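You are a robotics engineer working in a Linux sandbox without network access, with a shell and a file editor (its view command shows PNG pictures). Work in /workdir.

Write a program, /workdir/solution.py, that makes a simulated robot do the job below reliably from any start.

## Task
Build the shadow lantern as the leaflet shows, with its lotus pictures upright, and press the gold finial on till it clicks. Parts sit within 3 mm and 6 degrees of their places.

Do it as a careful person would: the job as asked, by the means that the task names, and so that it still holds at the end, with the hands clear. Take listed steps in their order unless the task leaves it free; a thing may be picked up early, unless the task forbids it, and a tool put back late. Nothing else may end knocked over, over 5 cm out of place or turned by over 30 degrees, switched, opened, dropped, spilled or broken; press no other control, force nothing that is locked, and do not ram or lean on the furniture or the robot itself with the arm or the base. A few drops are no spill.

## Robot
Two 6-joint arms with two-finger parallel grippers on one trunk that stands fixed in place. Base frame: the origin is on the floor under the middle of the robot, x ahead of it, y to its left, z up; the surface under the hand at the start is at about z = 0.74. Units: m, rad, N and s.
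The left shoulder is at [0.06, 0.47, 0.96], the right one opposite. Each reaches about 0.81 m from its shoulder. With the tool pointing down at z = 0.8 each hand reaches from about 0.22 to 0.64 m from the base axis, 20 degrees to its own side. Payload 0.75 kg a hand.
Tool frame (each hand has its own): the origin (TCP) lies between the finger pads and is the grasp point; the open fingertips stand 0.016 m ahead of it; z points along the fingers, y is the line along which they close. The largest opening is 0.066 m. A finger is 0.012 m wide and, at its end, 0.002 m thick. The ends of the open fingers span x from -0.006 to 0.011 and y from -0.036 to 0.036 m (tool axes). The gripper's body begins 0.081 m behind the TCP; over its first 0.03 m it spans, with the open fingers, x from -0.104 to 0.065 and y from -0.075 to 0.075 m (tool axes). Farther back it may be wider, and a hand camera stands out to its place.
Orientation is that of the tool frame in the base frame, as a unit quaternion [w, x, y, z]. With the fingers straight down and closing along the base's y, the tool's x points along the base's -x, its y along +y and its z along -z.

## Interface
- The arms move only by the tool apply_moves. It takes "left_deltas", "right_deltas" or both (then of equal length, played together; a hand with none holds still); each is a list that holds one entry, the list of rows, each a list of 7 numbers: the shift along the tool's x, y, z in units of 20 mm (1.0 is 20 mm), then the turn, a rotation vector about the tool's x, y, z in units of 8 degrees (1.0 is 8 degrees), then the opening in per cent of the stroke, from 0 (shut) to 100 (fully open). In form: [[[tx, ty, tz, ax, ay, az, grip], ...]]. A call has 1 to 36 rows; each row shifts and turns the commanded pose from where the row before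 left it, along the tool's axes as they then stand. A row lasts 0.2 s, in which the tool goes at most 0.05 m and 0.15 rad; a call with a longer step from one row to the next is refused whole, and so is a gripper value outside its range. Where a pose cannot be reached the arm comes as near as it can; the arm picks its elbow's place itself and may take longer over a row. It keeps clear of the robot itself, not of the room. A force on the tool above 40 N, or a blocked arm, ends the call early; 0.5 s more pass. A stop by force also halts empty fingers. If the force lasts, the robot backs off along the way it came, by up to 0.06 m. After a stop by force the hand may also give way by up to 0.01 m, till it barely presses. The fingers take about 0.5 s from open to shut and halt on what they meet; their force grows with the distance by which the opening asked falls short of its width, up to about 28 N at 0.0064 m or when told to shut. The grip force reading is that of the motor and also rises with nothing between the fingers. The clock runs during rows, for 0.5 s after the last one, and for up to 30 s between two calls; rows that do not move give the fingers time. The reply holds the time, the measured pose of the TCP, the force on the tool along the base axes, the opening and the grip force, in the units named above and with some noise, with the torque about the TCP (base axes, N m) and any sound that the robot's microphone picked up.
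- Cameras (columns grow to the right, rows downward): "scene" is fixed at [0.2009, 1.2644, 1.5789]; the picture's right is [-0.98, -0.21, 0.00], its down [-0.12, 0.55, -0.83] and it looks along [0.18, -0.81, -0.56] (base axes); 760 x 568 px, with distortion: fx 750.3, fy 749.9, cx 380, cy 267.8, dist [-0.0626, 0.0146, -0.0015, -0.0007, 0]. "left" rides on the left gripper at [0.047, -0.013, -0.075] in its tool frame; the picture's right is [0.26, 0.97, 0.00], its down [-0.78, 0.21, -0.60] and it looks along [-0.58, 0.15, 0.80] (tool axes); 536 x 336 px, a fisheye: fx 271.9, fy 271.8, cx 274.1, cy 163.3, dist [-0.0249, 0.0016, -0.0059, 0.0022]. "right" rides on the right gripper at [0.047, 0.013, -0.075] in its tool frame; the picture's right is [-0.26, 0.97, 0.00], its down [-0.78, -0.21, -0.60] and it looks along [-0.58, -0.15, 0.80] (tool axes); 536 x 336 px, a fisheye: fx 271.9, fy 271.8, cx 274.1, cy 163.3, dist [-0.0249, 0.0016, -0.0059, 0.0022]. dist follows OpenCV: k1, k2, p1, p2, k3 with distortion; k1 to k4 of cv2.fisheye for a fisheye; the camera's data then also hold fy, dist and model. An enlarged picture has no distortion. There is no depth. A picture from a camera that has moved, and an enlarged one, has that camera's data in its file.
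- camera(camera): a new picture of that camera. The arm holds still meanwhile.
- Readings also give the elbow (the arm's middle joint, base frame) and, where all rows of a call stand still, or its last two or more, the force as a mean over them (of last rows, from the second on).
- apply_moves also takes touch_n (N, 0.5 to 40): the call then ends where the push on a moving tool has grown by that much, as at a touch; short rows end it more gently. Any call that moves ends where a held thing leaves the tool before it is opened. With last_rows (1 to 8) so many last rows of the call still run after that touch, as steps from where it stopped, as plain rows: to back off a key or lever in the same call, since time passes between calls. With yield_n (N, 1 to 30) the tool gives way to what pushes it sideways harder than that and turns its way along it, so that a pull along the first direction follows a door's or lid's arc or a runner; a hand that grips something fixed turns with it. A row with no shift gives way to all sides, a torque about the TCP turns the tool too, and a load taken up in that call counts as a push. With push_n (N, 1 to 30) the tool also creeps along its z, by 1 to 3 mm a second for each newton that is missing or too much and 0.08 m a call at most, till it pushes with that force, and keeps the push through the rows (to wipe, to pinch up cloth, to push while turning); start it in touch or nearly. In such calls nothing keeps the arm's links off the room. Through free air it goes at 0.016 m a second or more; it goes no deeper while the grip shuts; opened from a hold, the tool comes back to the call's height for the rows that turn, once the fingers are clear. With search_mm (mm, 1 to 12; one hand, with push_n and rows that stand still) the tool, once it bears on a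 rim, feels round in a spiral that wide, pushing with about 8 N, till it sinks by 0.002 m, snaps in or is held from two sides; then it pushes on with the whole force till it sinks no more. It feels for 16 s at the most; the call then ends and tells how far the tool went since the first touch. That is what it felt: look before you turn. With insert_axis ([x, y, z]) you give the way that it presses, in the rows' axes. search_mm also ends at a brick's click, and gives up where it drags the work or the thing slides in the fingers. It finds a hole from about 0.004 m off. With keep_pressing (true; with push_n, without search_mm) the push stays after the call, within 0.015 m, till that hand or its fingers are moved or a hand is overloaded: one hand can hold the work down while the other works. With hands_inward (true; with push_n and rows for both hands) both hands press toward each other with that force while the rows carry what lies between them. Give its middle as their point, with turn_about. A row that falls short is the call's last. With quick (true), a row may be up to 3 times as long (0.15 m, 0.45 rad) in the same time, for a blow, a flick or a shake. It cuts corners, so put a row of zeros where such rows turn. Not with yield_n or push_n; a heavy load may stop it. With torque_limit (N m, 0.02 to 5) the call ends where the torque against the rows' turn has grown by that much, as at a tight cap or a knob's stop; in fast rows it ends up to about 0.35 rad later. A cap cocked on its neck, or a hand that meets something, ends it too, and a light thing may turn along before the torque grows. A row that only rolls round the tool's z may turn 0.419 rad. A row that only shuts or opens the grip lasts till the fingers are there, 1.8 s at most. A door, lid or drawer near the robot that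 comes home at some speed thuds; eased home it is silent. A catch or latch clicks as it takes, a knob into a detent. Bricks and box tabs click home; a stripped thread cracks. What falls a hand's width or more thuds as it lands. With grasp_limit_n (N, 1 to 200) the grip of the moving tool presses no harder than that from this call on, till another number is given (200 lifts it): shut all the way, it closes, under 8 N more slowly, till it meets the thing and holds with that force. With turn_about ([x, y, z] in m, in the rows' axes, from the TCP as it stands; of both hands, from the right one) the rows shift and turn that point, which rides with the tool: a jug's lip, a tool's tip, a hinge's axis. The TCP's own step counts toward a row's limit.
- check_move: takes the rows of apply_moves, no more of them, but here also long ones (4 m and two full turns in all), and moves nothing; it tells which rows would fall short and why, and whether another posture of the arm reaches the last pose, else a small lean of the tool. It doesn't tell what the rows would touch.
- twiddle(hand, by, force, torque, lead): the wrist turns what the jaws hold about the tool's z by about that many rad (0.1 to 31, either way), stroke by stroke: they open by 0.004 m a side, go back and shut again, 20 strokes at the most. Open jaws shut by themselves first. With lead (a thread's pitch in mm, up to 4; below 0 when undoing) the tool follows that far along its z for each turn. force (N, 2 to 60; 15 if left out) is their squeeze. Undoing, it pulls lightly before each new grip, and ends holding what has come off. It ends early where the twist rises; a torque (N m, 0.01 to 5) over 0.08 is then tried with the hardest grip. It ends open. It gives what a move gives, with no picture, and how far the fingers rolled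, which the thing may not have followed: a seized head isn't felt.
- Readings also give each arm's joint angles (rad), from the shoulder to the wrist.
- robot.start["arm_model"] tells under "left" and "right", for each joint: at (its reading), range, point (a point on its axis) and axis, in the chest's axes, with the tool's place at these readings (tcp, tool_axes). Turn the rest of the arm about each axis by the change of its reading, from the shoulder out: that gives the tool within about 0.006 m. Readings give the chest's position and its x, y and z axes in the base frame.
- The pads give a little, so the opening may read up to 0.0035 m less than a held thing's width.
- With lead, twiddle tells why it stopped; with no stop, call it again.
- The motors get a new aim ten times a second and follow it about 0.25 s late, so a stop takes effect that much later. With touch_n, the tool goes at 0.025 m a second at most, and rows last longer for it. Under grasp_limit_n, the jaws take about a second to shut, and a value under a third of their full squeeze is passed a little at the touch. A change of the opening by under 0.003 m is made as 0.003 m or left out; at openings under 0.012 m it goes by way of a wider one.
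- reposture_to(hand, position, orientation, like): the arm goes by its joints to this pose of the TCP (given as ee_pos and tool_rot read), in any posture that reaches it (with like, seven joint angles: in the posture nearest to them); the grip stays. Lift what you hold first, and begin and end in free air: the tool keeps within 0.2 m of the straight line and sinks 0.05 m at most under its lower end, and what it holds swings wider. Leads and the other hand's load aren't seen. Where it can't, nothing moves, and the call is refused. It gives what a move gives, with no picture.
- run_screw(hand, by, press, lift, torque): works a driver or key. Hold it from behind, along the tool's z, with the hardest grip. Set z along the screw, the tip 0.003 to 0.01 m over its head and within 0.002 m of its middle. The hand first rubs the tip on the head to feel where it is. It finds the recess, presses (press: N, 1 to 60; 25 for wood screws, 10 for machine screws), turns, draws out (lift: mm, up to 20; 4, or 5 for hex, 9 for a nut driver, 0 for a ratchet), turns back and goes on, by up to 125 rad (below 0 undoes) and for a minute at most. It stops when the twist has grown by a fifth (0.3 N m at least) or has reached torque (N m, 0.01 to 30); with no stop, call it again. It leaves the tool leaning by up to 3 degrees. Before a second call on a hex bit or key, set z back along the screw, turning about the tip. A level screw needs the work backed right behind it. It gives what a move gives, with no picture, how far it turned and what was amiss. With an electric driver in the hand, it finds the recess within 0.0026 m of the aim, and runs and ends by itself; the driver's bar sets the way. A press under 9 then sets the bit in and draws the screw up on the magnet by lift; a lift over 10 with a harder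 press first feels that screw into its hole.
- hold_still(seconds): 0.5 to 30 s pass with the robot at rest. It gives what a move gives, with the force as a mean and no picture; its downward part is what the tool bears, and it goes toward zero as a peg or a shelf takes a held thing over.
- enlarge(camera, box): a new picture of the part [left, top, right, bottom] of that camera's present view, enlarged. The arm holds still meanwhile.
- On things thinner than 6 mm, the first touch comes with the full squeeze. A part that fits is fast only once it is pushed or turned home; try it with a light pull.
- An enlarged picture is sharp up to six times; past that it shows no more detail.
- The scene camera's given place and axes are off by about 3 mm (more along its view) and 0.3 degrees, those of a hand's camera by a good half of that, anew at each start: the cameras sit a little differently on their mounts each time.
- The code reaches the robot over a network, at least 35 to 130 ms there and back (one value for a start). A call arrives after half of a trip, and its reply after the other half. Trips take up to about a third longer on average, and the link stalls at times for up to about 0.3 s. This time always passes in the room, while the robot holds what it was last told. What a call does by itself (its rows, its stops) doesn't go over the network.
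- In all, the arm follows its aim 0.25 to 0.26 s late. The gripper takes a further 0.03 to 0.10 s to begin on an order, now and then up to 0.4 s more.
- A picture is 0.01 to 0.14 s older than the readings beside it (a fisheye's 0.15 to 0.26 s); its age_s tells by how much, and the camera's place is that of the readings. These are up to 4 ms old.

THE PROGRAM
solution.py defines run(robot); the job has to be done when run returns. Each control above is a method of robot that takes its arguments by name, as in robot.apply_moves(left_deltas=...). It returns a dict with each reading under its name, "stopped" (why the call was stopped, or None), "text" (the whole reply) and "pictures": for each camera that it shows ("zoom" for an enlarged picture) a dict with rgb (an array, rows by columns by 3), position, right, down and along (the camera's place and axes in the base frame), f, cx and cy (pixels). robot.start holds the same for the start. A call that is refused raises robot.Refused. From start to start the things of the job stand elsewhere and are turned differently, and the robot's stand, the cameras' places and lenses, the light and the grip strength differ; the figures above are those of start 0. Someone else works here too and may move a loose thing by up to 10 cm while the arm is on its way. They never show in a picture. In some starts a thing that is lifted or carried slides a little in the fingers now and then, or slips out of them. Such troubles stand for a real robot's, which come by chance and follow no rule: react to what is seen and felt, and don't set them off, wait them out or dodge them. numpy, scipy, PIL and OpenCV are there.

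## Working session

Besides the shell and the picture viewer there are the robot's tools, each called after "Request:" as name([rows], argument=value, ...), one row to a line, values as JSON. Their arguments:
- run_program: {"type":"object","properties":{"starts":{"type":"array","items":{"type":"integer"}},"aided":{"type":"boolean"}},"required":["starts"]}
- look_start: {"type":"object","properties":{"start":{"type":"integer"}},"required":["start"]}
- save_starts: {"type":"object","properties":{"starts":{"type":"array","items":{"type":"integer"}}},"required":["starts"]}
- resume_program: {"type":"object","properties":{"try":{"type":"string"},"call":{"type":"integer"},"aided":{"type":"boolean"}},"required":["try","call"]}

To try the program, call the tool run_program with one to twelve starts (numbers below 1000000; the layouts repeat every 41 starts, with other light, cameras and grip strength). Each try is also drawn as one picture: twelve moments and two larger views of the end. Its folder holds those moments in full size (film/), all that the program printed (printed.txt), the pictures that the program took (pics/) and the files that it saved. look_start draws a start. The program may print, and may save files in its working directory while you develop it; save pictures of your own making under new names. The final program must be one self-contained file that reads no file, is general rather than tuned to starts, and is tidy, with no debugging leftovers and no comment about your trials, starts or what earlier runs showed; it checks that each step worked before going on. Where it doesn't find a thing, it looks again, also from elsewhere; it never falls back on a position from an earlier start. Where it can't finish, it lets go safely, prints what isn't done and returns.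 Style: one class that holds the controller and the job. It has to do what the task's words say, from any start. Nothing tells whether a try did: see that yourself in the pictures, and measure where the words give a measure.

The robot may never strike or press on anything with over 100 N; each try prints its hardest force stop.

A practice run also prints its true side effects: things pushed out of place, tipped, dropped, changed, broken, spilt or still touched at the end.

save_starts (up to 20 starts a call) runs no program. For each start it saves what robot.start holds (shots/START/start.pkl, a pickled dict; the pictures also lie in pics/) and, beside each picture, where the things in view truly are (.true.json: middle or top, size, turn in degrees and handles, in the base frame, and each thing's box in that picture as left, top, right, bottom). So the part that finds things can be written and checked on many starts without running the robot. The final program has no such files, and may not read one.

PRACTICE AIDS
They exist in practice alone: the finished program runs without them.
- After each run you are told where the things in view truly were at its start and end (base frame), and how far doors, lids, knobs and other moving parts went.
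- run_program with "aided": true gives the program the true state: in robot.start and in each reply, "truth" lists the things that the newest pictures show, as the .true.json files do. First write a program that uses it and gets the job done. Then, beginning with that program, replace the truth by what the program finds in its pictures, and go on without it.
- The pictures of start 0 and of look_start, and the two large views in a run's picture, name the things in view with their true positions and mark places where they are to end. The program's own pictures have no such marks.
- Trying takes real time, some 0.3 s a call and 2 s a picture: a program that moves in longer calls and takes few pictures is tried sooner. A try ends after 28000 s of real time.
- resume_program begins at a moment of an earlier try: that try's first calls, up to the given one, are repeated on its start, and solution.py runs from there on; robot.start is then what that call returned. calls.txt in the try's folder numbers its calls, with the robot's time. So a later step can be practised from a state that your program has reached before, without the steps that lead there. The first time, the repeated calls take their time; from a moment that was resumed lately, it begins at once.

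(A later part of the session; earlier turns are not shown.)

```bash
cd /workdir && cat src/a_geometry.py src/b_vision.py
```

```text
"""Builds the shadow lantern with two arms, guided by the two hand cameras.

The arms are first calibrated on pictures of the lantern base and the table is surveyed. Each part is then
found by fitting a model to its edges, picked up, passed on where one grasp cannot do both ends of the trip,
lined up over its seat while the other hand watches, lowered, and checked.
"""
from functools import lru_cache
from itertools import product
from types import SimpleNamespace as Record

import cv2
import numpy as np
from scipy.optimize import least_squares
from scipy.sparse.csgraph import dijkstra
from scipy.spatial import ConvexHull
from scipy.spatial.transform import Rotation

MM = 0.001
DEGREE = np.pi / 180
X, Y, Z = range(3)
RED, WOOD, WHITE, GOLD, DARK = range(5)
TABLE = 0.74
LAYER = TABLE + 0.065
STROKE = 0.066


# Poses: 4 x 4 matrices, singly or in batches.

def shift(x=0.0, y=0.0, z=0.0):
    x, y, z = np.broadcast_arrays(x, y, z)
    pose = np.tile(np.eye(4), x.shape + (1, 1))
    pose[..., X, 3], pose[..., Y, 3], pose[..., Z, 3] = x, y, z
    return pose


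def turn(axis, angle):
    i, j = (axis + 1) % 3, (axis + 2) % 3
    pose = np.tile(np.eye(4), np.shape(angle) + (1, 1))
    pose[..., i, i] = pose[..., j, j] = np.cos(angle)
    pose[..., j, i] = np.sin(angle)
    pose[..., i, j] = -np.sin(angle)
    return pose


def inverse(pose):
    result = pose.copy()
    result[..., :3, :3] = np.swapaxes(pose[..., :3, :3], -1, -2)
    result[..., :3, 3:] = -result[..., :3, :3] @ pose[..., :3, 3:]
    return result


def apply(pose, points):
    return np.atleast_2d(points) @ np.swapaxes(pose[..., :3, :3], -1, -2) + pose[..., None, :3, 3]


def nudged(pose, change):
    """The pose shifted by change[:3] and turned about its own origin by the rotation vector change[3:]."""
    result = pose.copy()
    result[:3, :3] = Rotation.from_rotvec(change[3:]).as_matrix() @ pose[:3, :3]
    result[:3, 3] += change[:3]
    return result


def difference(pose, other):
    """The change that nudges other onto pose."""
    rotation = Rotation.from_matrix(pose[..., :3, :3] @ np.swapaxes(other[..., :3, :3], -1, -2))
    return np.concatenate([pose[..., :3, 3] - other[..., :3, 3], rotation.as_rotvec()], axis=-1)


def length(vectors):
    return np.linalg.norm(vectors, axis=-1)


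def ramp(values, zero, one):
    return np.clip((values - zero) / (one - zero), 0, 1)


def disc(radius, step):
    """Level shifts on a grid, within a radius."""
    line = np.arange(-round(radius / step), round(radius / step) + 1) * step
    shifts = np.array(list(product(line, line, [0])))
    return shifts[length(shifts) <= radius + 1e-9]


# Shapes: unions of convex solids, given in millimetres.

def block(width, depth, bottom, top, x=0, y=0):
    return np.array(list(product((x - width / 2, x + width / 2), (y - depth / 2, y + depth / 2), (bottom, top))))


def circle(radius, z, x=0, y=0, sides=24):
    angles = (np.arange(sides) + 0.5) * 2 * np.pi / sides
    return np.column_stack([x + radius * np.cos(angles), y + radius * np.sin(angles), np.full(sides, z)])


def lathe(*profile, sides=24):
    return np.vstack([circle(radius, z, sides=sides) for radius, z in profile])


def square(*profile):
    return np.vstack([block(width, width, z, z)[::2] for width, z in profile])


def solid(corners, colour=None, spacing=6):
    """A convex solid with its faces, its edges (matched in pictures if it has a colour) and points on them."""
    corners = np.asarray(corners, float) * MM
    hull = ConvexHull(corners)
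    normals = hull.equations[:, :3]
    edges = np.array([[corners[face[k - 1]], corners[face[k - 2]], normals[i], normals[j], normals[i] + normals[j]]
                      for i, face in enumerate(hull.simplices) for k, j in enumerate(hull.neighbors[i])
                      if j > i and normals[i] @ normals[j] < 1 - 1e-6])
    points = np.vstack([np.linspace(a, b, int(length(b - a) / (spacing * MM)) + 2) for a, b in edges[:, :2]])
    points = points[np.unique(np.round(points / (2 * MM)), axis=0, return_index=True)[1]]
    return bounded(Record(planes=np.unique(hull.equations.round(6), axis=0), edges=edges, points=points,
                          corners=corners[hull.vertices], colour=colour))


def bounded(item):
    item.low, item.high = item.corners.min(0), item.corners.max(0)
    item.centre = (item.low + item.high) / 2
    item.radius = length(item.corners - item.centre).max()
    return item


def model(*solids, holes=(), marks=()):
    """A shape made of solids; holes are the rims of openings in its red faces, marks those of golden patches."""
    groups = [(item.edges, item.colour, False) for item in solids if item.colour is not None]
    for rims, colour, sign in (holes, RED, 1), (marks, GOLD, -1):
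        for rim in rims:
            ends = rim * MM, np.roll(rim, 1, axis=0) * MM
            up = np.tile([0, 0, 1], (len(rim), 1))
            groups.append((np.stack([*ends, up, up, sign * (ends[0].mean(0) - ends[0])], axis=1), colour, True))
    return bounded(Record(solids=solids, corners=np.vstack([item.corners for item in solids]),
                          edges=np.array([edge for edges, _, _ in groups for edge in edges]),
                          colours=np.array([colour for edges, colour, _ in groups for _ in edges]),
                          rims=np.array([rim for edges, _, rim in groups for _ in edges])))


def body(name, shape, pose=np.eye(4), parent=None):
    return Record(name=name, shape=shape, pose=pose, parent=parent)


def world(node):
    return node.pose if node.parent is None else world(node.parent) @ node.pose


def rides_on(node, carrier):
    return node is carrier or (node.parent is not None and rides_on(node.parent, carrier))


def attach(node, parent):
    node.pose = world(node) if parent is None else inverse(world(parent)) @ world(node)
    node.parent = parent


CORNERS = [(55, 55), (55, -55), (-55, -55), (-55, 55)]
BASE = model(solid(block(155.4, 155.4, 0, 7.5), DARK), solid(block(147.8, 147.8, 7.5, 27.3), RED),
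             solid(lathe((2, 27.3), (2, 118), sides=4)),
             holes=[circle(15.8, 27.3, x) for x in (-27, 27)] + [circle(11.9, 27.3, *xy, 4) for xy in CORNERS])
LIGHT = model(solid(lathe((14, 0), (15, 1), (15, 32.5), (14, 33.5)), WHITE),
              solid(lathe((2.6, 33.5), (4.3, 38), (0.8, 47), sides=12), GOLD))
DRUM = model(solid(lathe((29, 0), (29, 56)), WHITE), marks=[circle(27.3, 56)])
POST = model(solid(square((13.3, 0), (16, 1.4), (16, 138.6), (13.3, 140)), RED),
             solid(lathe((3.65, 140), (3.65, 149), (1.2, 155), sides=12), WOOD))
PANEL = model(solid(block(100.6, 3.8, 0, 118), WOOD))
ROOF = model(solid(block(148, 148, 0, 6), RED), solid(square((92, 6), (26, 30)), RED),
             solid(lathe((11.5, 30), (11.5, 44)), RED),
             solid(lathe((3.6, 44), (3.6, 52), (2.6, 53), sides=12), WOOD),
             holes=[circle(4.8, 6, *xy, 12) for xy in CORNERS])
FINIAL = model(solid(lathe((8.9, 0), (8.9, 11.3), sides=16), GOLD),
               solid(lathe((8.9, 11.3), (10.9, 15.5), (10.9, 23.6), (5.8, 31), (1.6, 34), sides=16), GOLD))
LANTERN = model(solid(block(126, 126, 27, 147.5)), solid(block(148, 148, 147.5, 163)),
                solid(square((92, 153.5), (23, 180), (23, 191))))
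BOARD = model(solid(block(260, 300, 0, 10), WOOD))
POST_SLOTS = list(product((-90, -30, 30, 90), [105]))
POST_RACK = model(solid(block(215, 34, 10, 26, 0, 105)))
PANEL_SLOTS = list(product((-66, 66), (41, 111)))
PANEL_RACK = model(*[solid(block(80, 25, 10, 26, *xy)) for xy in PANEL_SLOTS])
LEAFLET = model(solid(np.vstack([block(420, 3, 0, 0, 0, -76), block(420, 3, 265, 265, 0, 76)]), WHITE),
                solid(np.vstack([block(400, 180, 0, 0, 0, 25), block(400, 1, 240, 240, 0, 70)])))
FURNITURE = [body("table", model(solid(block(2000, 3000, 600, TABLE / MM, 500), spacing=3000))),
             body("platform", model(solid(block(600, 1250, 600, 835, -130), spacing=3000))),
             body("next table", model(solid(block(1000, 600, 600, 1020, 650, -940), spacing=3000))),
             *[body("shoulder", model(solid(block(300, 180, 835, 1000, 0, y), spacing=30))) for y in (-470, 470)]]
UPPER_ARM = model(solid(block(130, 100, 0, 340, 25), spacing=25))
FOREARM = model(solid(block(80, 90, -40, 320), spacing=20))
PALM = [solid(block(64, 152, -108, -70, -6), spacing=8), solid(block(56, 60, -200, -108, -8), spacing=12),
        solid(block(75, 42, -136, -90, -75.5), spacing=10), solid(block(39, 50, -92, -78, 45.5), spacing=10)]


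@lru_cache(maxsize=None)
def fingers(narrow, wide):
    """The room that the fingers take at all openings from narrow to wide (whole millimetres)."""
    sections = [(16, 0, 11, 0, 2), (0, -9, 15, 0, 10), (-42, -32, 32, 4, 28), (-70, -26, 26, 6, 28)]
    return model(*[solid([(x, side * y, z) for z, back, front, inner, outer in pair for x in (back, front)
                          for y in (narrow / 2 + inner, wide / 2 + outer)], spacing=5)
                   for side in (-1, 1) for pair in zip(sections, sections[1:])])


@lru_cache(maxsize=None)
def gripper(narrow, wide):
    return model(*fingers(narrow, wide).solids, *PALM)


# Distances and lines of sight.

def outside(item, points):
    return np.maximum(item.low - points, points - item.high).max(-1)


def distance(item, points, reach):
    """For each row of points, how near it comes to a solid (negative inside), counted up to reach."""
    gaps = np.minimum(outside(item, points), reach)
    near = gaps < reach
    gaps[near] = np.maximum(gaps[near], (points[near] @ item.planes[:, :3].T + item.planes[:, 3]).max(1))
    return np.minimum(gaps.min(1), reach)


def clearance(shape, poses, bodies, reach=0.03):
    """For each pose of a shape, its distance from the nearest of the bodies, counted up to reach."""
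    gaps = np.full(len(poses), reach)
    for other in bodies:
        local = inverse(world(other)) @ poses
        close = np.flatnonzero(outside(other.shape, apply(local, shape.centre)[:, 0]) < shape.radius + reach)
        for own in shape.solids if len(close) else ():
            corners = apply(local[close], own.corners)
            low, high = corners.min(1), corners.max(1)
            for item in other.shape.solids:
                near = close[(np.maximum(item.low - high, low - item.high).max(1) < gaps[close]) & (gaps[close] > 0)]
                if len(near):
                    there = distance(item, apply(local[near], own.points), reach)
                    back = distance(own, apply(inverse(local[near]), item.points), reach)
                    gaps[near] = np.minimum(gaps[near], np.minimum(there, back))
    return gaps


def hidden(eye, points, bodies):
    """Which of the points the bodies hide from the eye."""
    covered = np.zeros(len(points), bool)
    for other in bodies:
        local = inverse(world(other))
        start = apply(local, eye)[0]
        rays = apply(local, points) - start
        squares = (rays * rays).sum(1)

        def passing(item):
            along = np.clip(rays @ (item.centre - start) / squares, 0, 1)
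            return np.flatnonzero(~covered & (length(start + rays * along[:, None] - item.centre) < item.radius))

        for item in other.shape.solids if len(passing(other.shape)) else ():
            near = passing(item)
            slopes = rays[near] @ item.planes[:, :3].T
            steps = -(item.planes @ np.append(start, 1) + 1e-4) / np.where(np.abs(slopes) < 1e-12, 1e-12, slopes)
            covered[near] = (np.where(slopes < 0, steps, 0).max(1, initial=0)
                             < np.where(slopes >= 0, steps, 1).min(1, initial=1))
    return covered


# Kinematics. Joint angles are signed so that both arms share them; the wrist is always bent the same way.

UPPER, CRANK, HAND = 0.3, 0.06, 0.2
CRANK_ANGLE = np.arctan2(CRANK, UPPER)
LOWEST = np.array([-2.2, -1.5, 0.5, -2.95, 0.3, -2.95])
HIGHEST = np.array([2.2, 1.14, 2.6, 2.95, 2.0, 2.95])
HOME = np.array([0, -0.6, 1.85, 0, 1.6, 0])
FRICTION = np.array([6, 11, 8, 3, 3, 6]) * 1e-3
STIFFNESS = np.array([43, 265, 227, 78, 37, 10.4])


def links(arm, joints):
    """The poses of the upper arm, the forearm and the tool."""
    q = np.moveaxis(joints, -1, 0)
    upper = shift(*arm.shoulder) @ turn(Z, q[0]) @ turn(Y, q[1])
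    fore = upper @ shift(CRANK, 0, UPPER) @ turn(Y, q[2]) @ turn(Z, q[3])
    return upper, fore, fore @ shift(z=UPPER) @ turn(Y, q[4]) @ turn(Z, q[5]) @ shift(z=HAND)


def forward(arm, joints):
    return links(arm, joints)[2]


def solve(arm, tool):
    """The joint angles for a pose of the tool; out of reach, those of the stretched arm."""
    x, y, z = np.moveaxis(tool[..., :3, 3] - HAND * tool[..., :3, Z] - arm.shoulder, -1, 0)
    upper = np.hypot(CRANK, UPPER)
    bend = np.arccos(np.clip((x * x + y * y + z * z - upper ** 2 - UPPER ** 2) / (2 * upper * UPPER), -1, 1))
    waist = np.arctan2(y, x)
    lean = np.arctan2(np.hypot(x, y), z) - np.arctan2(UPPER * np.sin(bend), upper + UPPER * np.cos(bend))
    rest = turn(Y, -lean - bend) @ turn(Z, -waist) @ tool
    return np.stack([waist, lean - CRANK_ANGLE, bend + CRANK_ANGLE, np.arctan2(rest[..., Y, Z], rest[..., X, Z]),
                     np.arccos(np.clip(rest[..., Z, Z], -1, 1)), np.arctan2(rest[..., Z, Y], -rest[..., Z, X])], -1)


def strain(joints):
    """How awkward a posture is: infinite beyond the working range, growing towards its ends."""
    room = np.minimum(joints - LOWEST, HIGHEST - joints)
    cost = ramp(room, 0.35, 0) ** 2 @ [1, 1, 2, 1, 2, 1] + 0.15 * np.abs(joints[..., [3, 5]]).sum(-1)
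    return np.where(room.min(-1) > 0, cost, np.inf)


def sag(joints):
    """How far the arm's weight turns each joint beyond its aim."""
    angles = joints[1] + CRANK_ANGLE, joints[1] + joints[2], joints[3], joints[4]
    (upper, slope, roll, wrist), (_, level, straight, ahead) = np.sin(angles), np.cos(angles)
    elbow = 9 * slope + 2.6 * (slope * ahead + level * straight * wrist)
    return 1e-3 * np.array([0, 21 * upper + 0.9 * elbow, elbow, -9 * slope * roll * wrist,
                            4.4 * (level * wrist + slope * straight * ahead), 0])


def between(start, end):
    """Closely spaced postures on the straight way from start to end."""
    return np.linspace(start, end, int((np.abs(end - start) * [1, 1, 1, 0.5, 0.5, 0.3]).max() / 0.025) + 2)


def rows_needed(tools):
    """How many rows each step between the poses takes at full speed."""
    steps = difference(tools[1:], tools[:-1])
    return np.maximum(length(steps[:, :3]) / 0.046, length(steps[:, 3:]) / 0.14)


def paced(arm, start, end):
    """One posture a row on the straight way from start to end, starting and stopping gently."""
    postures = between(start, end)
    times = np.append(0, np.cumsum(rows_needed(forward(arm, postures))))
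    progress = np.cumsum([0.4, *np.ones(int(times[-1] * 1.05)), 0.45, 0.15, 0])
    shares = np.interp(progress / progress[-1] * times[-1], times, np.linspace(0, 1, len(times)))
    return start + np.outer(shares, end - start)


# Vision: models are sought by their outlines and then fitted to the edges in the pictures.

def colour_maps(image):
    """How much each pixel looks like each of the colours."""
    hue, saturation, value = np.moveaxis(cv2.cvtColor(image, cv2.COLOR_RGB2HSV), -1, 0)
    hue = (hue + 90) % 360 - 90
    lit = ramp(value, 0.06, 0.14)
    warm = ramp(hue, 16, 26) * ramp(hue, 80, 65) * lit
    return [ramp(hue, -45, -30) * ramp(hue, 24, 14) * ramp(saturation, 0.18, 0.3) * lit,
            warm * ramp(saturation, 0.12, 0.22),
            ramp(saturation - 0.08 * warm, 0.28, 0.15) * ramp(value, 0.2, 0.35),
            warm * ramp(saturation, 0.38, 0.58),
            ramp(value, 0.4, 0.25) * ramp(saturation * value, 0.12, 0.07)]


def make_view(name, picture, pose, blockers):
    image = cv2.GaussianBlur(picture["rgb"].astype(np.float32) / 255, (0, 0), 0.7)
    return Record(name=name, pose=pose, parent=None, image=image, colours=colour_maps(image), blockers=blockers,
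                  focal=picture["f"], centre=np.array([picture["cx"], picture["cy"]]))


def project(view, points):
    """Pixels and depths of points."""
    local = (points - view.pose[:3, 3]) @ view.pose[:3, :3]
    depth = np.maximum(local[..., 2], MM)
    return view.focal * local[..., :2] / depth[..., None] + view.centre, depth


def in_picture(view, pixels):
    return np.all((pixels > 4) & (pixels < np.array(view.image.shape[1::-1]) - 5), axis=-1)


def read(image, pixels):
    pixels = pixels.astype(np.float32)
    return cv2.remap(image, pixels[..., 0], pixels[..., 1], cv2.INTER_LINEAR, borderMode=cv2.BORDER_REPLICATE)


def edge_points(view, thing, scene, count=200):
    """Points on the edges of a thing that the view should show, with their outward normals in the picture."""
    shape, pose = thing.shape, world(thing)
    eye = apply(inverse(pose), view.pose[:3, 3])[0]
    rays = eye - shape.edges[:, 0]
    facing = np.einsum("nkj,nj->nk", shape.edges[:, 2:4], rays / length(rays)[:, None])
    contour = (facing[:, 0] > 0) != (facing[:, 1] > 0)
    sharp = (shape.edges[:, 2] * shape.edges[:, 3]).sum(1) < 0.6
    drawn = np.flatnonzero(contour | ((facing.min(1) > 0.1) & (sharp | shape.rims)))
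    ends = project(view, apply(pose, shape.edges[drawn, :2]))[0]
    spans = np.append(0, np.cumsum(np.minimum(length(ends[:, 0] - ends[:, 1]), 1500)))
    step = np.clip(spans[-1] / count, 2.5, 2000 / count)
    places = np.interp(np.arange(step / 2, spans[-1], step), spans, np.arange(len(spans)))
    index = drawn[places.astype(int)]
    start, end, _, _, outward = np.moveaxis(shape.edges[index], 1, 0)
    local = start + (end - start) * (places % 1)[:, None]
    across = np.cross(local - eye, end - start)
    across *= (np.where((across * outward).sum(1) < 0, -1, 1) / (length(across) + 1e-12))[:, None]
    points = apply(pose, local)
    pixels, depths = project(view, points)
    normals = (across @ pose[:3, :3].T @ view.pose[:3, :3])[:, :2]
    seen = in_picture(view, pixels) & (depths > 0.02)
    seen[seen] = ~hidden(view.pose[:3, 3], points[seen], [thing, *scene, *view.blockers])
    beyond = apply(pose, eye + 2 * (local + across * MM - eye))[seen]
    telling = (contour[index[seen]] & ~hidden(view.pose[:3, 3], beyond, [thing])) | shape.rims[index[seen]]
    return Record(view=view, thing=thing, local=local[seen], points=points[seen], pixels=pixels[seen],
                  scale=view.focal / depths[seen], normals=(normals / (length(normals)[:, None] + 1e-12))[seen],
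                  colours=shape.colours[index[seen]], rims=shape.rims[index[seen]], telling=telling)


def match(edges, reach):
    """Finds for each edge point the best edge in the picture within reach (in metres) along its normal."""
    view, normals = edges.view, edges.normals
    edges.reach = int(np.clip(reach * np.median(edges.scale), 3, 40))
    steps = np.arange(-edges.reach - 3, edges.reach + 4.0)
    lines = edges.pixels[:, None] + normals[:, None] * steps[:, None]
    sideways = normals[:, None, ::-1] * [1.5, -1.5]
    profiles = sum(read(view.image, lines + k * sideways) for k in (-1, 0, 1)) / 3
    contrast = length(profiles[:, 4:-2] - profiles[:, 2:-4])
    inside = read(view.image, lines - normals[:, None] * 1.8 * MM * edges.scale[:, None, None])
    own_colour = np.choose(edges.colours[:, None], colour_maps(profiles))[:, 1:-5]
    own_colour = np.maximum(own_colour, colour_maps(inside)[GOLD][:, 1:-5] * (edges.colours == GOLD)[:, None])
    quality = ramp(contrast / (0.15 + profiles[:, 3:-3].max(2)), 0, 0.15) * (0.1 + 0.9 * own_colour)
    holes = edges.rims & (edges.colours == RED)
    quality[holes[:, None] & (profiles[:, 5:-1].sum(2) > profiles[:, 1:-5].sum(2))] = 0
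    peaks = (contrast[:, 1:-1] >= contrast[:, :-2]) & (contrast[:, 1:-1] > contrast[:, 2:])
    scores = quality[:, 1:-1] * peaks * np.exp(-(steps[4:-4] / edges.reach) ** 2)
    rows, best = np.arange(len(scores)), scores.argmax(1) + 1
    before, peak, after = (contrast[rows, best + k] for k in (-1, 0, 1))
    fine = np.clip(0.5 * (before - after) / np.minimum(before - 2 * peak + after, -1e-6), -0.5, 0.5)
    edges.offsets = steps[best + 3] + fine
    edges.weights = quality[rows, best] * (scores.max(1) > 0) * (quality[rows, best] > 0.2)
    return edges


def matches(views, things, scene, reach):
    found = [edge_points(view, thing, scene) for view in views for thing in things]
    return [match(edges, reach) for edges in found if len(edges.points) > 2]


def fit(views, things, free, scene, reaches=(6 * MM, 3 * MM, 1.5 * MM, 0.8 * MM)):
    """Moves the free nodes, given with the spread of their six coordinates, till the things match the views."""
    nodes = [node for node, _ in free]
    starts = np.array([node.pose for node in nodes])
    prior = np.concatenate([spread for _, spread in free]) ** -2.0
    for reach in reaches:
        found = matches(views, things, scene, reach)
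        for round_ in range(5):
            normal = np.diag(prior)
            pull = prior * difference(starts, np.array([node.pose for node in nodes])).ravel()
            for edges in found:
                view, points = edges.view, apply(world(edges.thing), edges.local)
                pixels, depths = project(view, points)
                misses = ((edges.pixels - pixels) * edges.normals).sum(1) + edges.offsets
                outward = (edges.normals * (pixels - view.centre)).sum(1)
                slopes = np.column_stack([view.focal * edges.normals, -outward]) / depths[:, None]
                slopes = slopes @ view.pose[:3, :3].T
                jacobian = np.zeros((len(points), len(prior)))
                for k, node in enumerate(nodes):
                    sign = int(rides_on(edges.thing, node)) - int(view is node)
                    if sign:
                        axes = np.eye(3) if node.parent is None else world(node.parent)[:3, :3]
                        levers = np.cross(points - world(node)[:3, 3], slopes)
                        jacobian[:, 6 * k:6 * k + 6] = sign * np.hstack([slopes @ axes, levers @ axes])
                noise = max(0.6, 0.15 * MM * edges.scale.mean(), edges.reach / 3 * 0.7 ** round_)
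                weights = 0.3 * edges.weights / (noise + misses ** 2 / noise) ** 2
                normal = normal + jacobian.T @ (jacobian * weights[:, None])
                pull = pull + jacobian.T @ (weights * misses)
            for node, change in zip(nodes, np.linalg.solve(normal, pull).reshape(-1, 6)):
                node.pose = nudged(node.pose, change)


def agreement(views, things, scene):
    """The share of the things' outlines and rims that the views bear out."""
    hits = total = 0
    for edges in matches(views, things, scene, MM):
        close = np.abs(edges.offsets) < np.maximum(1, 0.4 * MM * edges.scale)
        hits += (ramp(edges.weights, 0.2, 0.5) * close)[edges.telling].sum()
        total += edges.telling.sum()
    return hits / max(total, 20)


def seek(views, things, scene, poses, shifts, margin):
    """Tries the first thing at all poses and shifts; returns for each pose its best contrast and shifted pose."""
    moves = shifts if things[0].parent is None else shifts @ world(things[0].parent)[:3, :3].T
    results = []
    for pose in poses:
        things[0].pose = pose
        contrast, total = np.zeros(len(shifts)), 10
        for view, thing in product(views, things):
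            edges = edge_points(view, thing, scene, 80)
            for colour in set(edges.colours[edges.telling]):
                use = edges.telling & (edges.colours == colour)
                pixels = project(view, edges.points[use, None] + moves)[0]
                step = (edges.normals * np.maximum(margin * edges.scale, 2)[:, None])[use, None]
                change = read(view.colours[colour], pixels - step) - read(view.colours[colour], pixels + step)
                contrast += (change * in_picture(view, pixels)).sum(0)
                total += use.sum()
        results.append((contrast.max() / total, shift(*shifts[contrast.argmax()]) @ pose))
    return sorted(results, key=lambda result: -result[0])


def patches(views, colour, height, size, scene, count):
    """The places above the table where the views agree on a patch of this colour and size that is not yet known."""
    cell = 0.004
    places = np.stack(np.meshgrid(np.arange(0.17, 0.9, cell), np.arange(-0.58, 0.7, cell), TABLE + height), -1)[:, :, 0]
    votes, voters = np.zeros((2, *places.shape[:2]), np.float32)
    for view in views:
        unknown = np.ones(view.image.shape[:2], np.float32)
        for thing in [*scene, *view.blockers]:
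            for item in thing.shape.solids:
                pixels, depths = project(view, apply(world(thing), item.corners))
                if depths.min() > 0.01:
                    cv2.fillConvexPoly(unknown, cv2.convexHull(pixels.round().astype(np.int32)), 0)
        pixels = project(view, places)[0]
        valid = read(cv2.erode(unknown, np.ones((5, 5))), pixels) * in_picture(view, pixels)
        votes += valid * read(view.colours[colour], pixels)
        voters += valid
    cells = round(size / cell) | 1
    shares = votes / (voters + 0.5)
    scores = cv2.blur(shares, (cells, cells)) - 0.7 * cv2.blur(shares, (3 * cells, 3 * cells))
    found = []
    while len(found) < count and scores.max() > 0.12:
        found.append(places[np.unravel_index(scores.argmax(), scores.shape)])
        scores[length(places - found[-1]) < max(size, 0.03)] = 0
    return found
```

```bash
cd /workdir && cat src/c_kinds.py src/d_motion.py
```

```text
# Helpers for looking.

LOOSE_THINGS = [body("loose things", model(solid(block(2000, 3000, 600, LAYER / MM, 500), spacing=3000)))]
UNSURVEYED = [body("unsurveyed table", model(solid(block(900, 2000, 600, 925, 620), spacing=3000))),
              body("unsurveyed back", model(solid(block(500, 2000, 600, 1020, 830), spacing=3000)))]


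def spread(level, height, tilt, yaw):
    """How far a pose may be off: along x and y and along z in millimetres, in tilt and in yaw in degrees."""
    return np.array([level * MM, level * MM, height * MM, tilt * DEGREE, tilt * DEGREE, yaw * DEGREE])


def yawed(pose, first, last, step):
    """A pose turned about the vertical through its origin by a range of angles in degrees."""
    return [nudged(pose, [0, 0, 0, 0, 0, angle * DEGREE]) for angle in np.arange(first, last + step / 2, step)]


def around(centre, radius):
    """Points that mark out a level square."""
    return centre + radius * np.array([[0, 0, 0], [1, 0, 0], [-1, 0, 0], [0, 1, 0], [0, -1, 0]])


def middle(thing):
    return apply(world(thing), thing.shape.centre)[0]


def outline(thing, margin=0.0):
    """The corners of a box round a thing."""
    ends = zip(thing.shape.low - margin, thing.shape.high + margin)
    return apply(world(thing), np.array(list(product(*ends))))


def make_arm(name, start):
    picture = start["pictures"][name]
    camera = shift(*picture["position"])
    camera[:3, :3] = Rotation.from_matrix(np.column_stack([picture[k] for k in ("right", "down", "along")])).as_matrix()
    mount = inverse(read_pose(start, name)) @ camera
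    return Record(name=name, shoulder=np.array([0.06, 0.47 if name == "left" else -0.47, 0.96]), parent=None,
                  offsets=np.zeros(6), given_mount=mount, mount=mount, lens=picture, load=None, grip=100,
                  rising=np.ones(6, int), lag=np.array([-FRICTION, FRICTION]), reserved=[])


def read_pose(reply, name):
    pose = shift(*reply[name + "_ee_pos"])
    pose[:3, :3] = Rotation.from_quat(np.roll(reply[name + "_tool_rot"], -1)).as_matrix()
    return pose


def lens_pixels(arm, cameras, points):
    """Where points lie in the hand camera's own fisheye picture."""
    local = apply(inverse(cameras), points)
    radii = length(local[..., :2])[..., None] + 1e-9
    angles = local[..., :2] / radii * np.arctan2(radii, local[..., 2:])
    return arm.lens["f"] * angles + [arm.lens["cx"], arm.lens["cy"]]


def in_band(arm, cameras, points):
    """Which points lie in the band of the hand camera's view that the fingers leave free."""
    across, down = np.moveaxis(lens_pixels(arm, cameras, points), -1, 0)
    return (np.abs(across - arm.lens["cx"]) < 0.66 * arm.lens["f"]) & (down > 0) & (down < arm.lens["cy"])


def directions(eyes, points):
    rays = eyes[..., None, :] - points
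    return rays / length(rays)[..., None]


def novelty(arm, centre, earlier):
    """A merit for cameras that look at a point from other sides and postures than earlier ones."""
    def merit(cameras, postures):
        before = (forward(arm, np.array(earlier)) @ arm.mount)[:, :3, 3]
        sides = length(directions(cameras[:, :3, 3], centre) - directions(before, centre)[:, 0])
        return (2 * sides + 0.6 * np.minimum(length(postures[:, None] - np.array(earlier)), 2.5)).min(1)
    return merit if earlier else None


def showing(views, thing, scene, count=5):
    """The views that show a thing best."""
    points = apply(world(thing), (thing.shape.corners[::3] + thing.shape.centre) / 2)
    ratings = []
    for view in views:
        pixels, depths = project(view, points)
        seen = in_picture(view, pixels)
        seen[seen] = ~hidden(view.pose[:3, 3], points[seen], [x for x in scene if x is not thing] + view.blockers)
        ratings.append(seen.mean() * view.focal / length(points.mean(0) - view.pose[:3, 3]))
    return [views[k] for k in np.argsort(ratings)[::-1][:count] if ratings[k] > 0]


def resting(shape, rotation, x, y, floor):
    """The pose in which a shape, so turned, has its middle over a point and just touches a floor."""
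    middle = apply(rotation, shape.centre)[0]
    return shift(x - middle[X], y - middle[Y], floor - apply(rotation, shape.corners)[:, Z].min()) @ rotation


def stances(tilts, period=360, step=30):
    """Rotations by which a part may lie: tilts of its axis and turns about the vertical, in degrees."""
    return [turn(Z, yaw * DEGREE) @ turn(X, tilt * DEGREE)
            for tilt in tilts for yaw in (range(0, period, step) if tilt % 180 or period < 360 else [0])]


# The kinds of parts and the ways to hold them.

def turns(count):
    return turn(Z, np.arange(count) * 2 * np.pi / count)


def grasps(depth, *holds, swivels=(0,)):
    """Poses of the tool in a part's frame. A hold gives x and z of the point between the pads, which lies depth
    ahead of the TCP, and the first and last tilt of the tool; all in millimetres and degrees."""
    return np.array([turn(Z, swivel * DEGREE) @ shift(x * MM, 0, z * MM) @ turn(Y, np.pi + tilt * DEGREE)
                     @ turn(Z, flip) @ shift(-3 * MM, 0, -depth * MM)
                     for x, z, first, last in holds for tilt in range(first, last + 1, 15)
                     for swivel in swivels for flip in (0, np.pi)])


def opening(kind, slack):
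    """The width, in whole millimetres, that leaves some slack on either side of a part."""
    return min(round(kind.thickness + 2 * slack), round(STROKE / MM))


def clear_of(tools, height):
    """How far the tool has to rise from each pose for its fingers to be above a height."""
    return height - apply(tools, fingers(0, 0).corners)[..., Z].min(-1)


def headroom(tools, shape, pose, mouth=0.0):
    """How far above each pose of the tool it is free to travel, both with and without the part at its pose."""
    heights = apply(pose, shape.corners)[:, Z]
    return np.maximum(clear_of(tools, max(heights.max(), LAYER)), max(LAYER - heights.min(), mouth)) + 0.022


def make_seat(name, parent, x, y, z, yaw, mouth):
    """The place of a part on its parent; mouth is how far above it the two first meet."""
    return Record(name=name, kind=KINDS[name], parent=parent, mouth=mouth * MM, part=None, ready=True,
                  pose=shift(x * MM, y * MM, z * MM) @ turn(Z, yaw * DEGREE))


# A cue is the colour, height and size of a patch that gives a part away. Turns are those that leave it looking the
# same, drops the heights above its seat at which it may be let go, and squeeze the hardest grip that it bears.
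KINDS = {
    "tea light": Record(shape=LIGHT, cue=(WHITE, 0.025, 0.022), stances=stances((0, 70, 90)), turns=turns(24),
                        grasps=grasps(10, (0, 25, 0, 135)), thickness=30, squeeze=200, drops=(3, 7, 11), slender=False),
    "drum": Record(shape=DRUM, cue=(GOLD, 0.06, 0.045), stances=stances((0, 17), step=45), turns=turns(24),
                   grasps=grasps(4, (0, 42, 0, 75)), thickness=58, squeeze=6, drops=(0,), slender=False),
    "post": Record(shape=POST, cue=(RED, 0.015, 0.014), stances=stances([90], step=8), turns=turns(4),
                   grasps=grasps(3, (0, 128, 0, 75), (0, 108, 30, 90), (0, 70, 60, 90)),
                   thickness=16, squeeze=200, drops=(0,), slender=True),
    "panel": Record(shape=PANEL, cue=(GOLD, 0.008, 0.08), stances=stances([90], step=8), turns=turns(2),
                    grasps=grasps(4, *[(x, 114, 0, 60) for x in (-25, 0, 25)], (44, 112, 30, 90), (47, 70, 60, 90)),
                    thickness=4, squeeze=200, drops=(0, 12, 24), slender=True),
    "roof": Record(shape=ROOF, cue=(RED, 0.025, 0.12), stances=stances([0], 90, 6), turns=turns(4),
                   grasps=grasps(9, (0, 39, 0, 45), swivels=range(0, 90, 15)),
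                   thickness=23, squeeze=200, drops=(0,), slender=False),
    "finial": Record(shape=FINIAL, cue=(GOLD, 0.015, 0.016), stances=stances((0, 90, 110)), turns=turns(24),
                     grasps=grasps(10, (0, 19.5, 0, 135)), thickness=22, squeeze=200, drops=(0,), slender=False),
}
MEETINGS = (shift(*np.array(list(product((0.3, 0.38, 0.46), np.arange(-0.2, 0.3, 0.1), (0.86, 0.94)))).T)[:, None]
            @ turns(24)).reshape(-1, 4, 4)


class LanternBuilder:
    """Controls both arms and builds the lantern."""

    def __init__(self, robot):
        self.robot = robot
        self.random = np.random.default_rng(0)
        self.arms = [make_arm(name, robot.start) for name in ("left", "right")]
        self.things = []
        self.keep_out = UNSURVEYED
        self.base = body("base", BASE)
        self.parts = [Record(name=f"{name} {k + 1}", kind=kind, shape=kind.shape, pose=None, parent=None)
                      for (name, kind), count in zip(KINDS.items(), (2, 1, 4, 4, 1, 1)) for k in range(count)]
        self.seats = [*[make_seat("tea light", self.base, x, 0, 7.5, 0, 20) for x in (-27, 27)],
                      make_seat("drum", self.base, 0, 0, 66, 0, 52),
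                      *[make_seat("post", self.base, x, y, 7.5, 0, 20) for x, y in CORNERS],
                      *[make_seat("panel", self.base, 0, y, 27.3, 0, 135) for y in (-55, 55)],
                      *[make_seat("panel", self.base, x, 0, 27.3, 90, 135) for x in (-55, 55)],
                      make_seat("roof", self.base, 0, 0, 147.5, 0, 15),
                      make_seat("finial", self.base, 0, 0, 191.5, 0, 9)]
        self.seats[-1].ready = False
        self.note(robot.start)

    # Moving the arms.

    def note(self, reply):
        """Takes over the readings of a reply."""
        for arm in self.arms:
            arm.reading = read_pose(reply, arm.name)
            arm.angles = reply[arm.name + "_joint angles"]
            arm.width = reply[arm.name + "_width"]
            arm.joints = solve(arm, arm.reading) + arm.offsets
            arm.pose = forward(arm, arm.joints)
        self.reply = reply

    def other(self, arm):
        return self.arms[arm is self.arms[0]]

    def nearest(self, point):
        return min(self.arms, key=lambda arm: length(arm.shoulder - point))

    def bodies(self, arm, joints=None):
        width = round(arm.width / MM)
        shapes = UPPER_ARM, FOREARM, gripper(width, width)
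        poses = links(arm, arm.joints if joints is None else joints)
        return [body(arm.name, shape, pose) for shape, pose in zip(shapes, poses)]

    def obstacles(self, *ignored):
        return FURNITURE + [thing for thing in self.things if not any(rides_on(thing, x) for x in ignored)]

    def room(self, arm, postures):
        """For each posture, the distance of the arm and its load from everything else."""
        upper, fore, tool = links(arm, postures)
        other = self.other(arm)
        other_arm = [link for joints in [other.joints, *other.reserved] for link in self.bodies(other, joints)]
        obstacles = self.keep_out + self.obstacles(arm) + other_arm
        gaps = [clearance(self.bodies(arm)[2].shape, tool, obstacles), clearance(FOREARM, fore, obstacles),
                clearance(UPPER_ARM, upper, other_arm)]
        if arm.load:
            gaps.append(clearance(arm.load.shape, tool @ arm.load.pose, obstacles))
        return np.min(gaps, axis=0)

    def synchronise(self, arm):
        """Gives the arm an absolute aim near its present pose, so that relative rows start from a known one."""
        tool = shift(z=0.01) @ arm.reading
        self.note(self.robot.reposture_to(hand=arm.name, position=tool[:3, 3].tolist(), like=arm.angles,
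                                          orientation=np.roll(Rotation.from_matrix(tool[:3, :3]).as_quat(), 1).tolist()))
        arm.aim, arm.wish = solve(arm, tool), arm.joints

    def follow(self, arm, path, pause=1, **options):
        """Leads the arm through postures, aiming ahead of each joint by the lag that friction and weight cause."""
        aims = [arm.aim]
        for joints in path:
            arm.rising = np.where(np.abs(joints - arm.wish) > 1e-4, joints > arm.wish, arm.rising)
            arm.wish = joints
            aim = joints - arm.offsets - sag(joints) + np.choose(arm.rising, arm.lag)
            count = int(rows_needed(forward(arm, np.array([aims[-1], aim])))[0]) + 1
            aims.extend(np.linspace(aims[-1], aim, count + 1)[1:])
        arm.aim = aims[-1]
        tools = forward(arm, np.array(aims + [arm.aim] * pause))
        steps = difference(inverse(tools[:-1]) @ tools[1:], np.eye(4))
        rows = np.column_stack([steps[:, :3] / 0.02, steps[:, 3:] / (8 * DEGREE), np.full(len(steps), arm.grip)])
        for first in range(0, len(rows), 36):
            self.note(self.robot.apply_moves(**{arm.name + "_deltas": [rows[first:first + 36].tolist()]}, **options))
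            if self.reply["stopped"]:
                raise RuntimeError(f"the {arm.name} arm was stopped: {self.reply['stopped']}")

    def route(self, arm, goal, margin):
        """The stops of a free way to a posture, or None."""
        ends = np.array([arm.wish, goal])
        tools = forward(arm, ends)
        end_gaps = self.room(arm, ends)
        lifted = solve(arm, shift(z=np.array([[0.03], [0.07], [0.12], [0.18]])) @ tools).reshape(-1, 6)
        share = self.random.choice([0, 0.5, 1], (60, 1))
        raised = ends[0] + share * (goal - ends[0]) + self.random.normal([0, -0.35, 0.1, 0, 0, 0], 0.25, (60, 6))
        stops = np.vstack([lifted, raised, HOME])
        stops = np.vstack([ends, stops[np.isfinite(strain(stops))]])

        def free(postures):
            away = length(forward(arm, postures)[:, None, :3, 3] - tools[:, :3, 3])
            return self.room(arm, postures) >= np.minimum(margin, (0.8 * end_gaps - MM + 0.08 * away).min(1))

        if free(between(*ends)).all():
            return [goal]
        stops = stops[free(stops)]
        costs = length((stops[:, None] - stops) * [1, 1, 1, 0.4, 0.4, 0.2]) + 0.2
        costs[0, 1] = 0
        cleared = set()
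        for _ in range(80):
            before = dijkstra(costs, indices=0, return_predecessors=True)[1]
            if before[1] < 0:
                break
            chain = [1]
            while chain[0]:
                chain.insert(0, before[chain[0]])
            for leg in zip(chain, chain[1:]):
                if leg not in cleared and not free(between(*stops[list(leg)])).all():
                    costs[leg] = 0
                    break
                cleared.add(leg)
            else:
                return list(stops[chain[1:]])
        return None

    def travel(self, arm, goal, pause=0):
        """Takes the arm to a posture on a free way; tells whether there was one."""
        stops = self.route(arm, goal, 0.02) or self.route(arm, goal, 0.01)
        if stops:
            self.follow(arm, np.vstack([paced(arm, *leg) for leg in zip([arm.wish] + stops, stops)]), pause)
        return bool(stops)

    def reach(self, arm, joints):
        if not self.travel(arm, joints):
            raise RuntimeError(f"the {arm.name} arm has no free way")

    def park(self, arm):
        if np.abs(arm.wish - HOME).max() > 0.1:
            self.reach(arm, HOME)

    def glide(self, arm, tool, step=0.005, pause=1):
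        """Moves the tool in a straight line."""
        start = forward(arm, arm.wish)
        change = difference(tool, start)
        count = int(max(length(change[:3]), 0.15 * length(change[3:])) / step) + 1
        path = [nudged(start, change * (k + 1) / count) for k in range(count)]
        self.follow(arm, solve(arm, np.array(path)), pause)

    def settle(self, arm, tool, tolerance, point=np.zeros(3)):
        """Lowers the tool onto a pose, again and again, learning the joints' lag till a point of it is on target."""
        goal = solve(arm, tool)
        back = solve(arm, shift(z=0.012) @ tool) - goal
        back = np.copysign(np.maximum(np.abs(back), 0.003), back)
        if np.abs(goal + back - arm.wish).max() > 0.1:
            self.glide(arm, shift(z=0.012) @ tool, 0.01)
        for stroke in range(6):
            self.follow(arm, goal + np.outer([1, 1, 0.75, 0.5, 0.25, 0], back), pause=2)
            miss = (apply(arm.pose, point) - apply(tool, point))[0]
            if (length(miss[:2]) < tolerance and abs(miss[Z]) < 2 * tolerance) or stroke == 5:
                break
            arm.lag[arm.rising, range(6)] += (goal - arm.joints) / (1 + 0.6 * stroke)

    def open_fingers(self, arm, width):
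        """Sets the fingers to a width in millimetres."""
        arm.grip = 100 * width * MM / STROKE
        for _ in range(4):
            if abs(arm.width / MM - width) > 2.5:
                self.follow(arm, [], pause=2)

    def holds(self, arm, part):
        return part.kind.thickness / 2 < arm.width / MM < part.kind.thickness + 3

    def grip(self, arm, part):
        """Shuts the fingers on a part and makes it the arm's load."""
        arm.grip = 0
        for _ in range(4):
            before = arm.width
            self.follow(arm, [], pause=2, grasp_limit_n=part.kind.squeeze)
            if abs(arm.width - before) < 0.7 * MM:
                break
        if not self.holds(arm, part):
            self.open_fingers(arm, opening(part.kind, 8))
            raise RuntimeError(f"the {arm.name} hand missed the {part.name}")
        attach(part, arm)
        arm.load = part

    def release(self, arm):
        part, arm.load = arm.load, None
        if part.parent is arm:
            attach(part, None)
        self.open_fingers(arm, self.widest(part, arm.pose))

    # Looking.

    def enlarge(self, arm, left, top, size):
        picture = self.robot.enlarge(camera=arm.name, box=[left, top, left + size, top + size])["pictures"]["zoom"]
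        width = round(arm.width / MM)
        blockers = [body("fingers", fingers(width, width), arm.pose)] + self.bodies(self.other(arm))
        return make_view(arm.name, picture, arm.pose @ arm.mount, blockers)

    def snap(self, arm, points):
        """An enlarged picture of the part of the hand camera's view that holds the points."""
        frame = np.array(arm.lens["rgb"].shape[1::-1])
        pixels = np.clip(lens_pixels(arm, arm.pose @ arm.mount, points), 0, frame)
        size = int(np.clip(np.ptp(pixels, axis=0).max(), frame[0] / 6, frame[1]))
        left, top = np.clip((pixels.min(0) + pixels.max(0) - size) / 2, 0, frame - size).astype(int).tolist()
        return self.enlarge(arm, left, top, size)

    def panorama(self, arm):
        """Enlarged pictures of the band of the hand camera's view that lies beyond the fingers."""
        size, middle = round(0.72 * arm.lens["f"]), round(arm.lens["cx"])
        return [self.enlarge(arm, left, 0, size) for left in (middle + size // 16 - size, middle - size // 16)]

    def vantage(self, arm, points, distance, slopes, merit=None, ignored=()):
        """Takes the hand camera where it sees the points from about a distance, at a slope from the vertical within
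        a range of degrees; merit rates the candidate cameras and postures. Tells whether it got there."""
        count = 4000
        bearings, rolls = self.random.uniform(-np.pi, np.pi, (2, count))
        ranges = self.random.uniform(1, 1.4, count)
        cameras = (shift(*points.mean(0)) @ turn(Z, bearings) @ turn(Y, np.pi - self.random.uniform(*slopes, count) * DEGREE)
                   @ shift(z=-distance * ranges) @ turn(Z, rolls) @ turn(X, -19 * DEGREE))
        postures = solve(arm, cameras @ inverse(arm.mount))
        costs = 0.3 * strain(postures) + 2 * ranges + 0.25 * length(postures - arm.wish)
        usable = np.isfinite(costs)
        if not usable.any():
            return False
        cameras, postures, costs = cameras[usable], postures[usable], costs[usable]
        if merit:
            costs -= merit(cameras, postures)
        best = []
        for batch in np.array_split(np.argsort(costs), len(costs) // 150 + 1):
            if len(best) < 60:
                best.extend(batch[self.room(arm, postures[batch]) > 0.025])
        best = np.array(best[:60], int)
        blockers = [thing for thing in self.things if thing not in ignored] + self.bodies(self.other(arm))
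        costs[best] += [6 * hidden(cameras[k, :3, 3], points, blockers).mean() for k in best]
        return any(self.travel(arm, postures[k], pause=2) for k in best[np.argsort(costs[best])][:4])

    def look_round(self, arm, focus, frame, distance, slopes, count, ignored):
        """Pictures of the frame points from different sides, taken where the focus points are in plain view."""
        views, earlier = [], []
        for _ in range(count):
            if self.vantage(arm, focus, distance, slopes, novelty(arm, focus.mean(0), earlier), ignored):
                earlier.append(arm.joints)
                views.append(self.snap(arm, frame))
        return views

    def locate(self, views, things, poses, radius, leeway, tries=2):
        """Seeks the first of the things within a radius of some poses and fits it; returns how well the views agree.
        A thing on the table is sought on the level, a held one in the plane of the pads."""
        step = max(radius / 10, 1.5 * MM)
        shifts = disc(radius, step)[:, [X, Z, Y] if things[0].parent in self.arms else [X, Y, Z]]
        scene = self.things + [thing for thing in things if thing not in self.things]
        results = []
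        for _, things[0].pose in seek(views, things, scene, poses, shifts, step)[:tries]:
            copies = [Record(**vars(view)) for view in views]
            free = [(things[0], leeway)] + [(view, spread(0.5, 0.5, 0.12, 0.12)) for view in copies if len(views) > 1]
            fit(copies, things, free, scene, np.geomspace(2.5 * step, 0.8 * MM, 5))
            results.append((agreement(copies, things, scene), things[0].pose))
        score, things[0].pose = max(results, key=lambda result: result[0])
        return score

    def examine(self, arm, part, poses, radius):
        """Looks closely at the place where a resting part should be and fits it; tells whether it is there."""
        part.pose = poses[0]
        focus, frame = (outline(part) + middle(part)) / 2, outline(part, radius + 0.005)
        views = self.look_round(arm, focus, frame, 0.15 + part.shape.radius, (10, 55), 2, [part])
        if views and self.locate(views, [part], poses, radius, spread(8, 8, 10, 10), 3) > 0.55:
            return True
        part.pose = poses[0]
        return False
```

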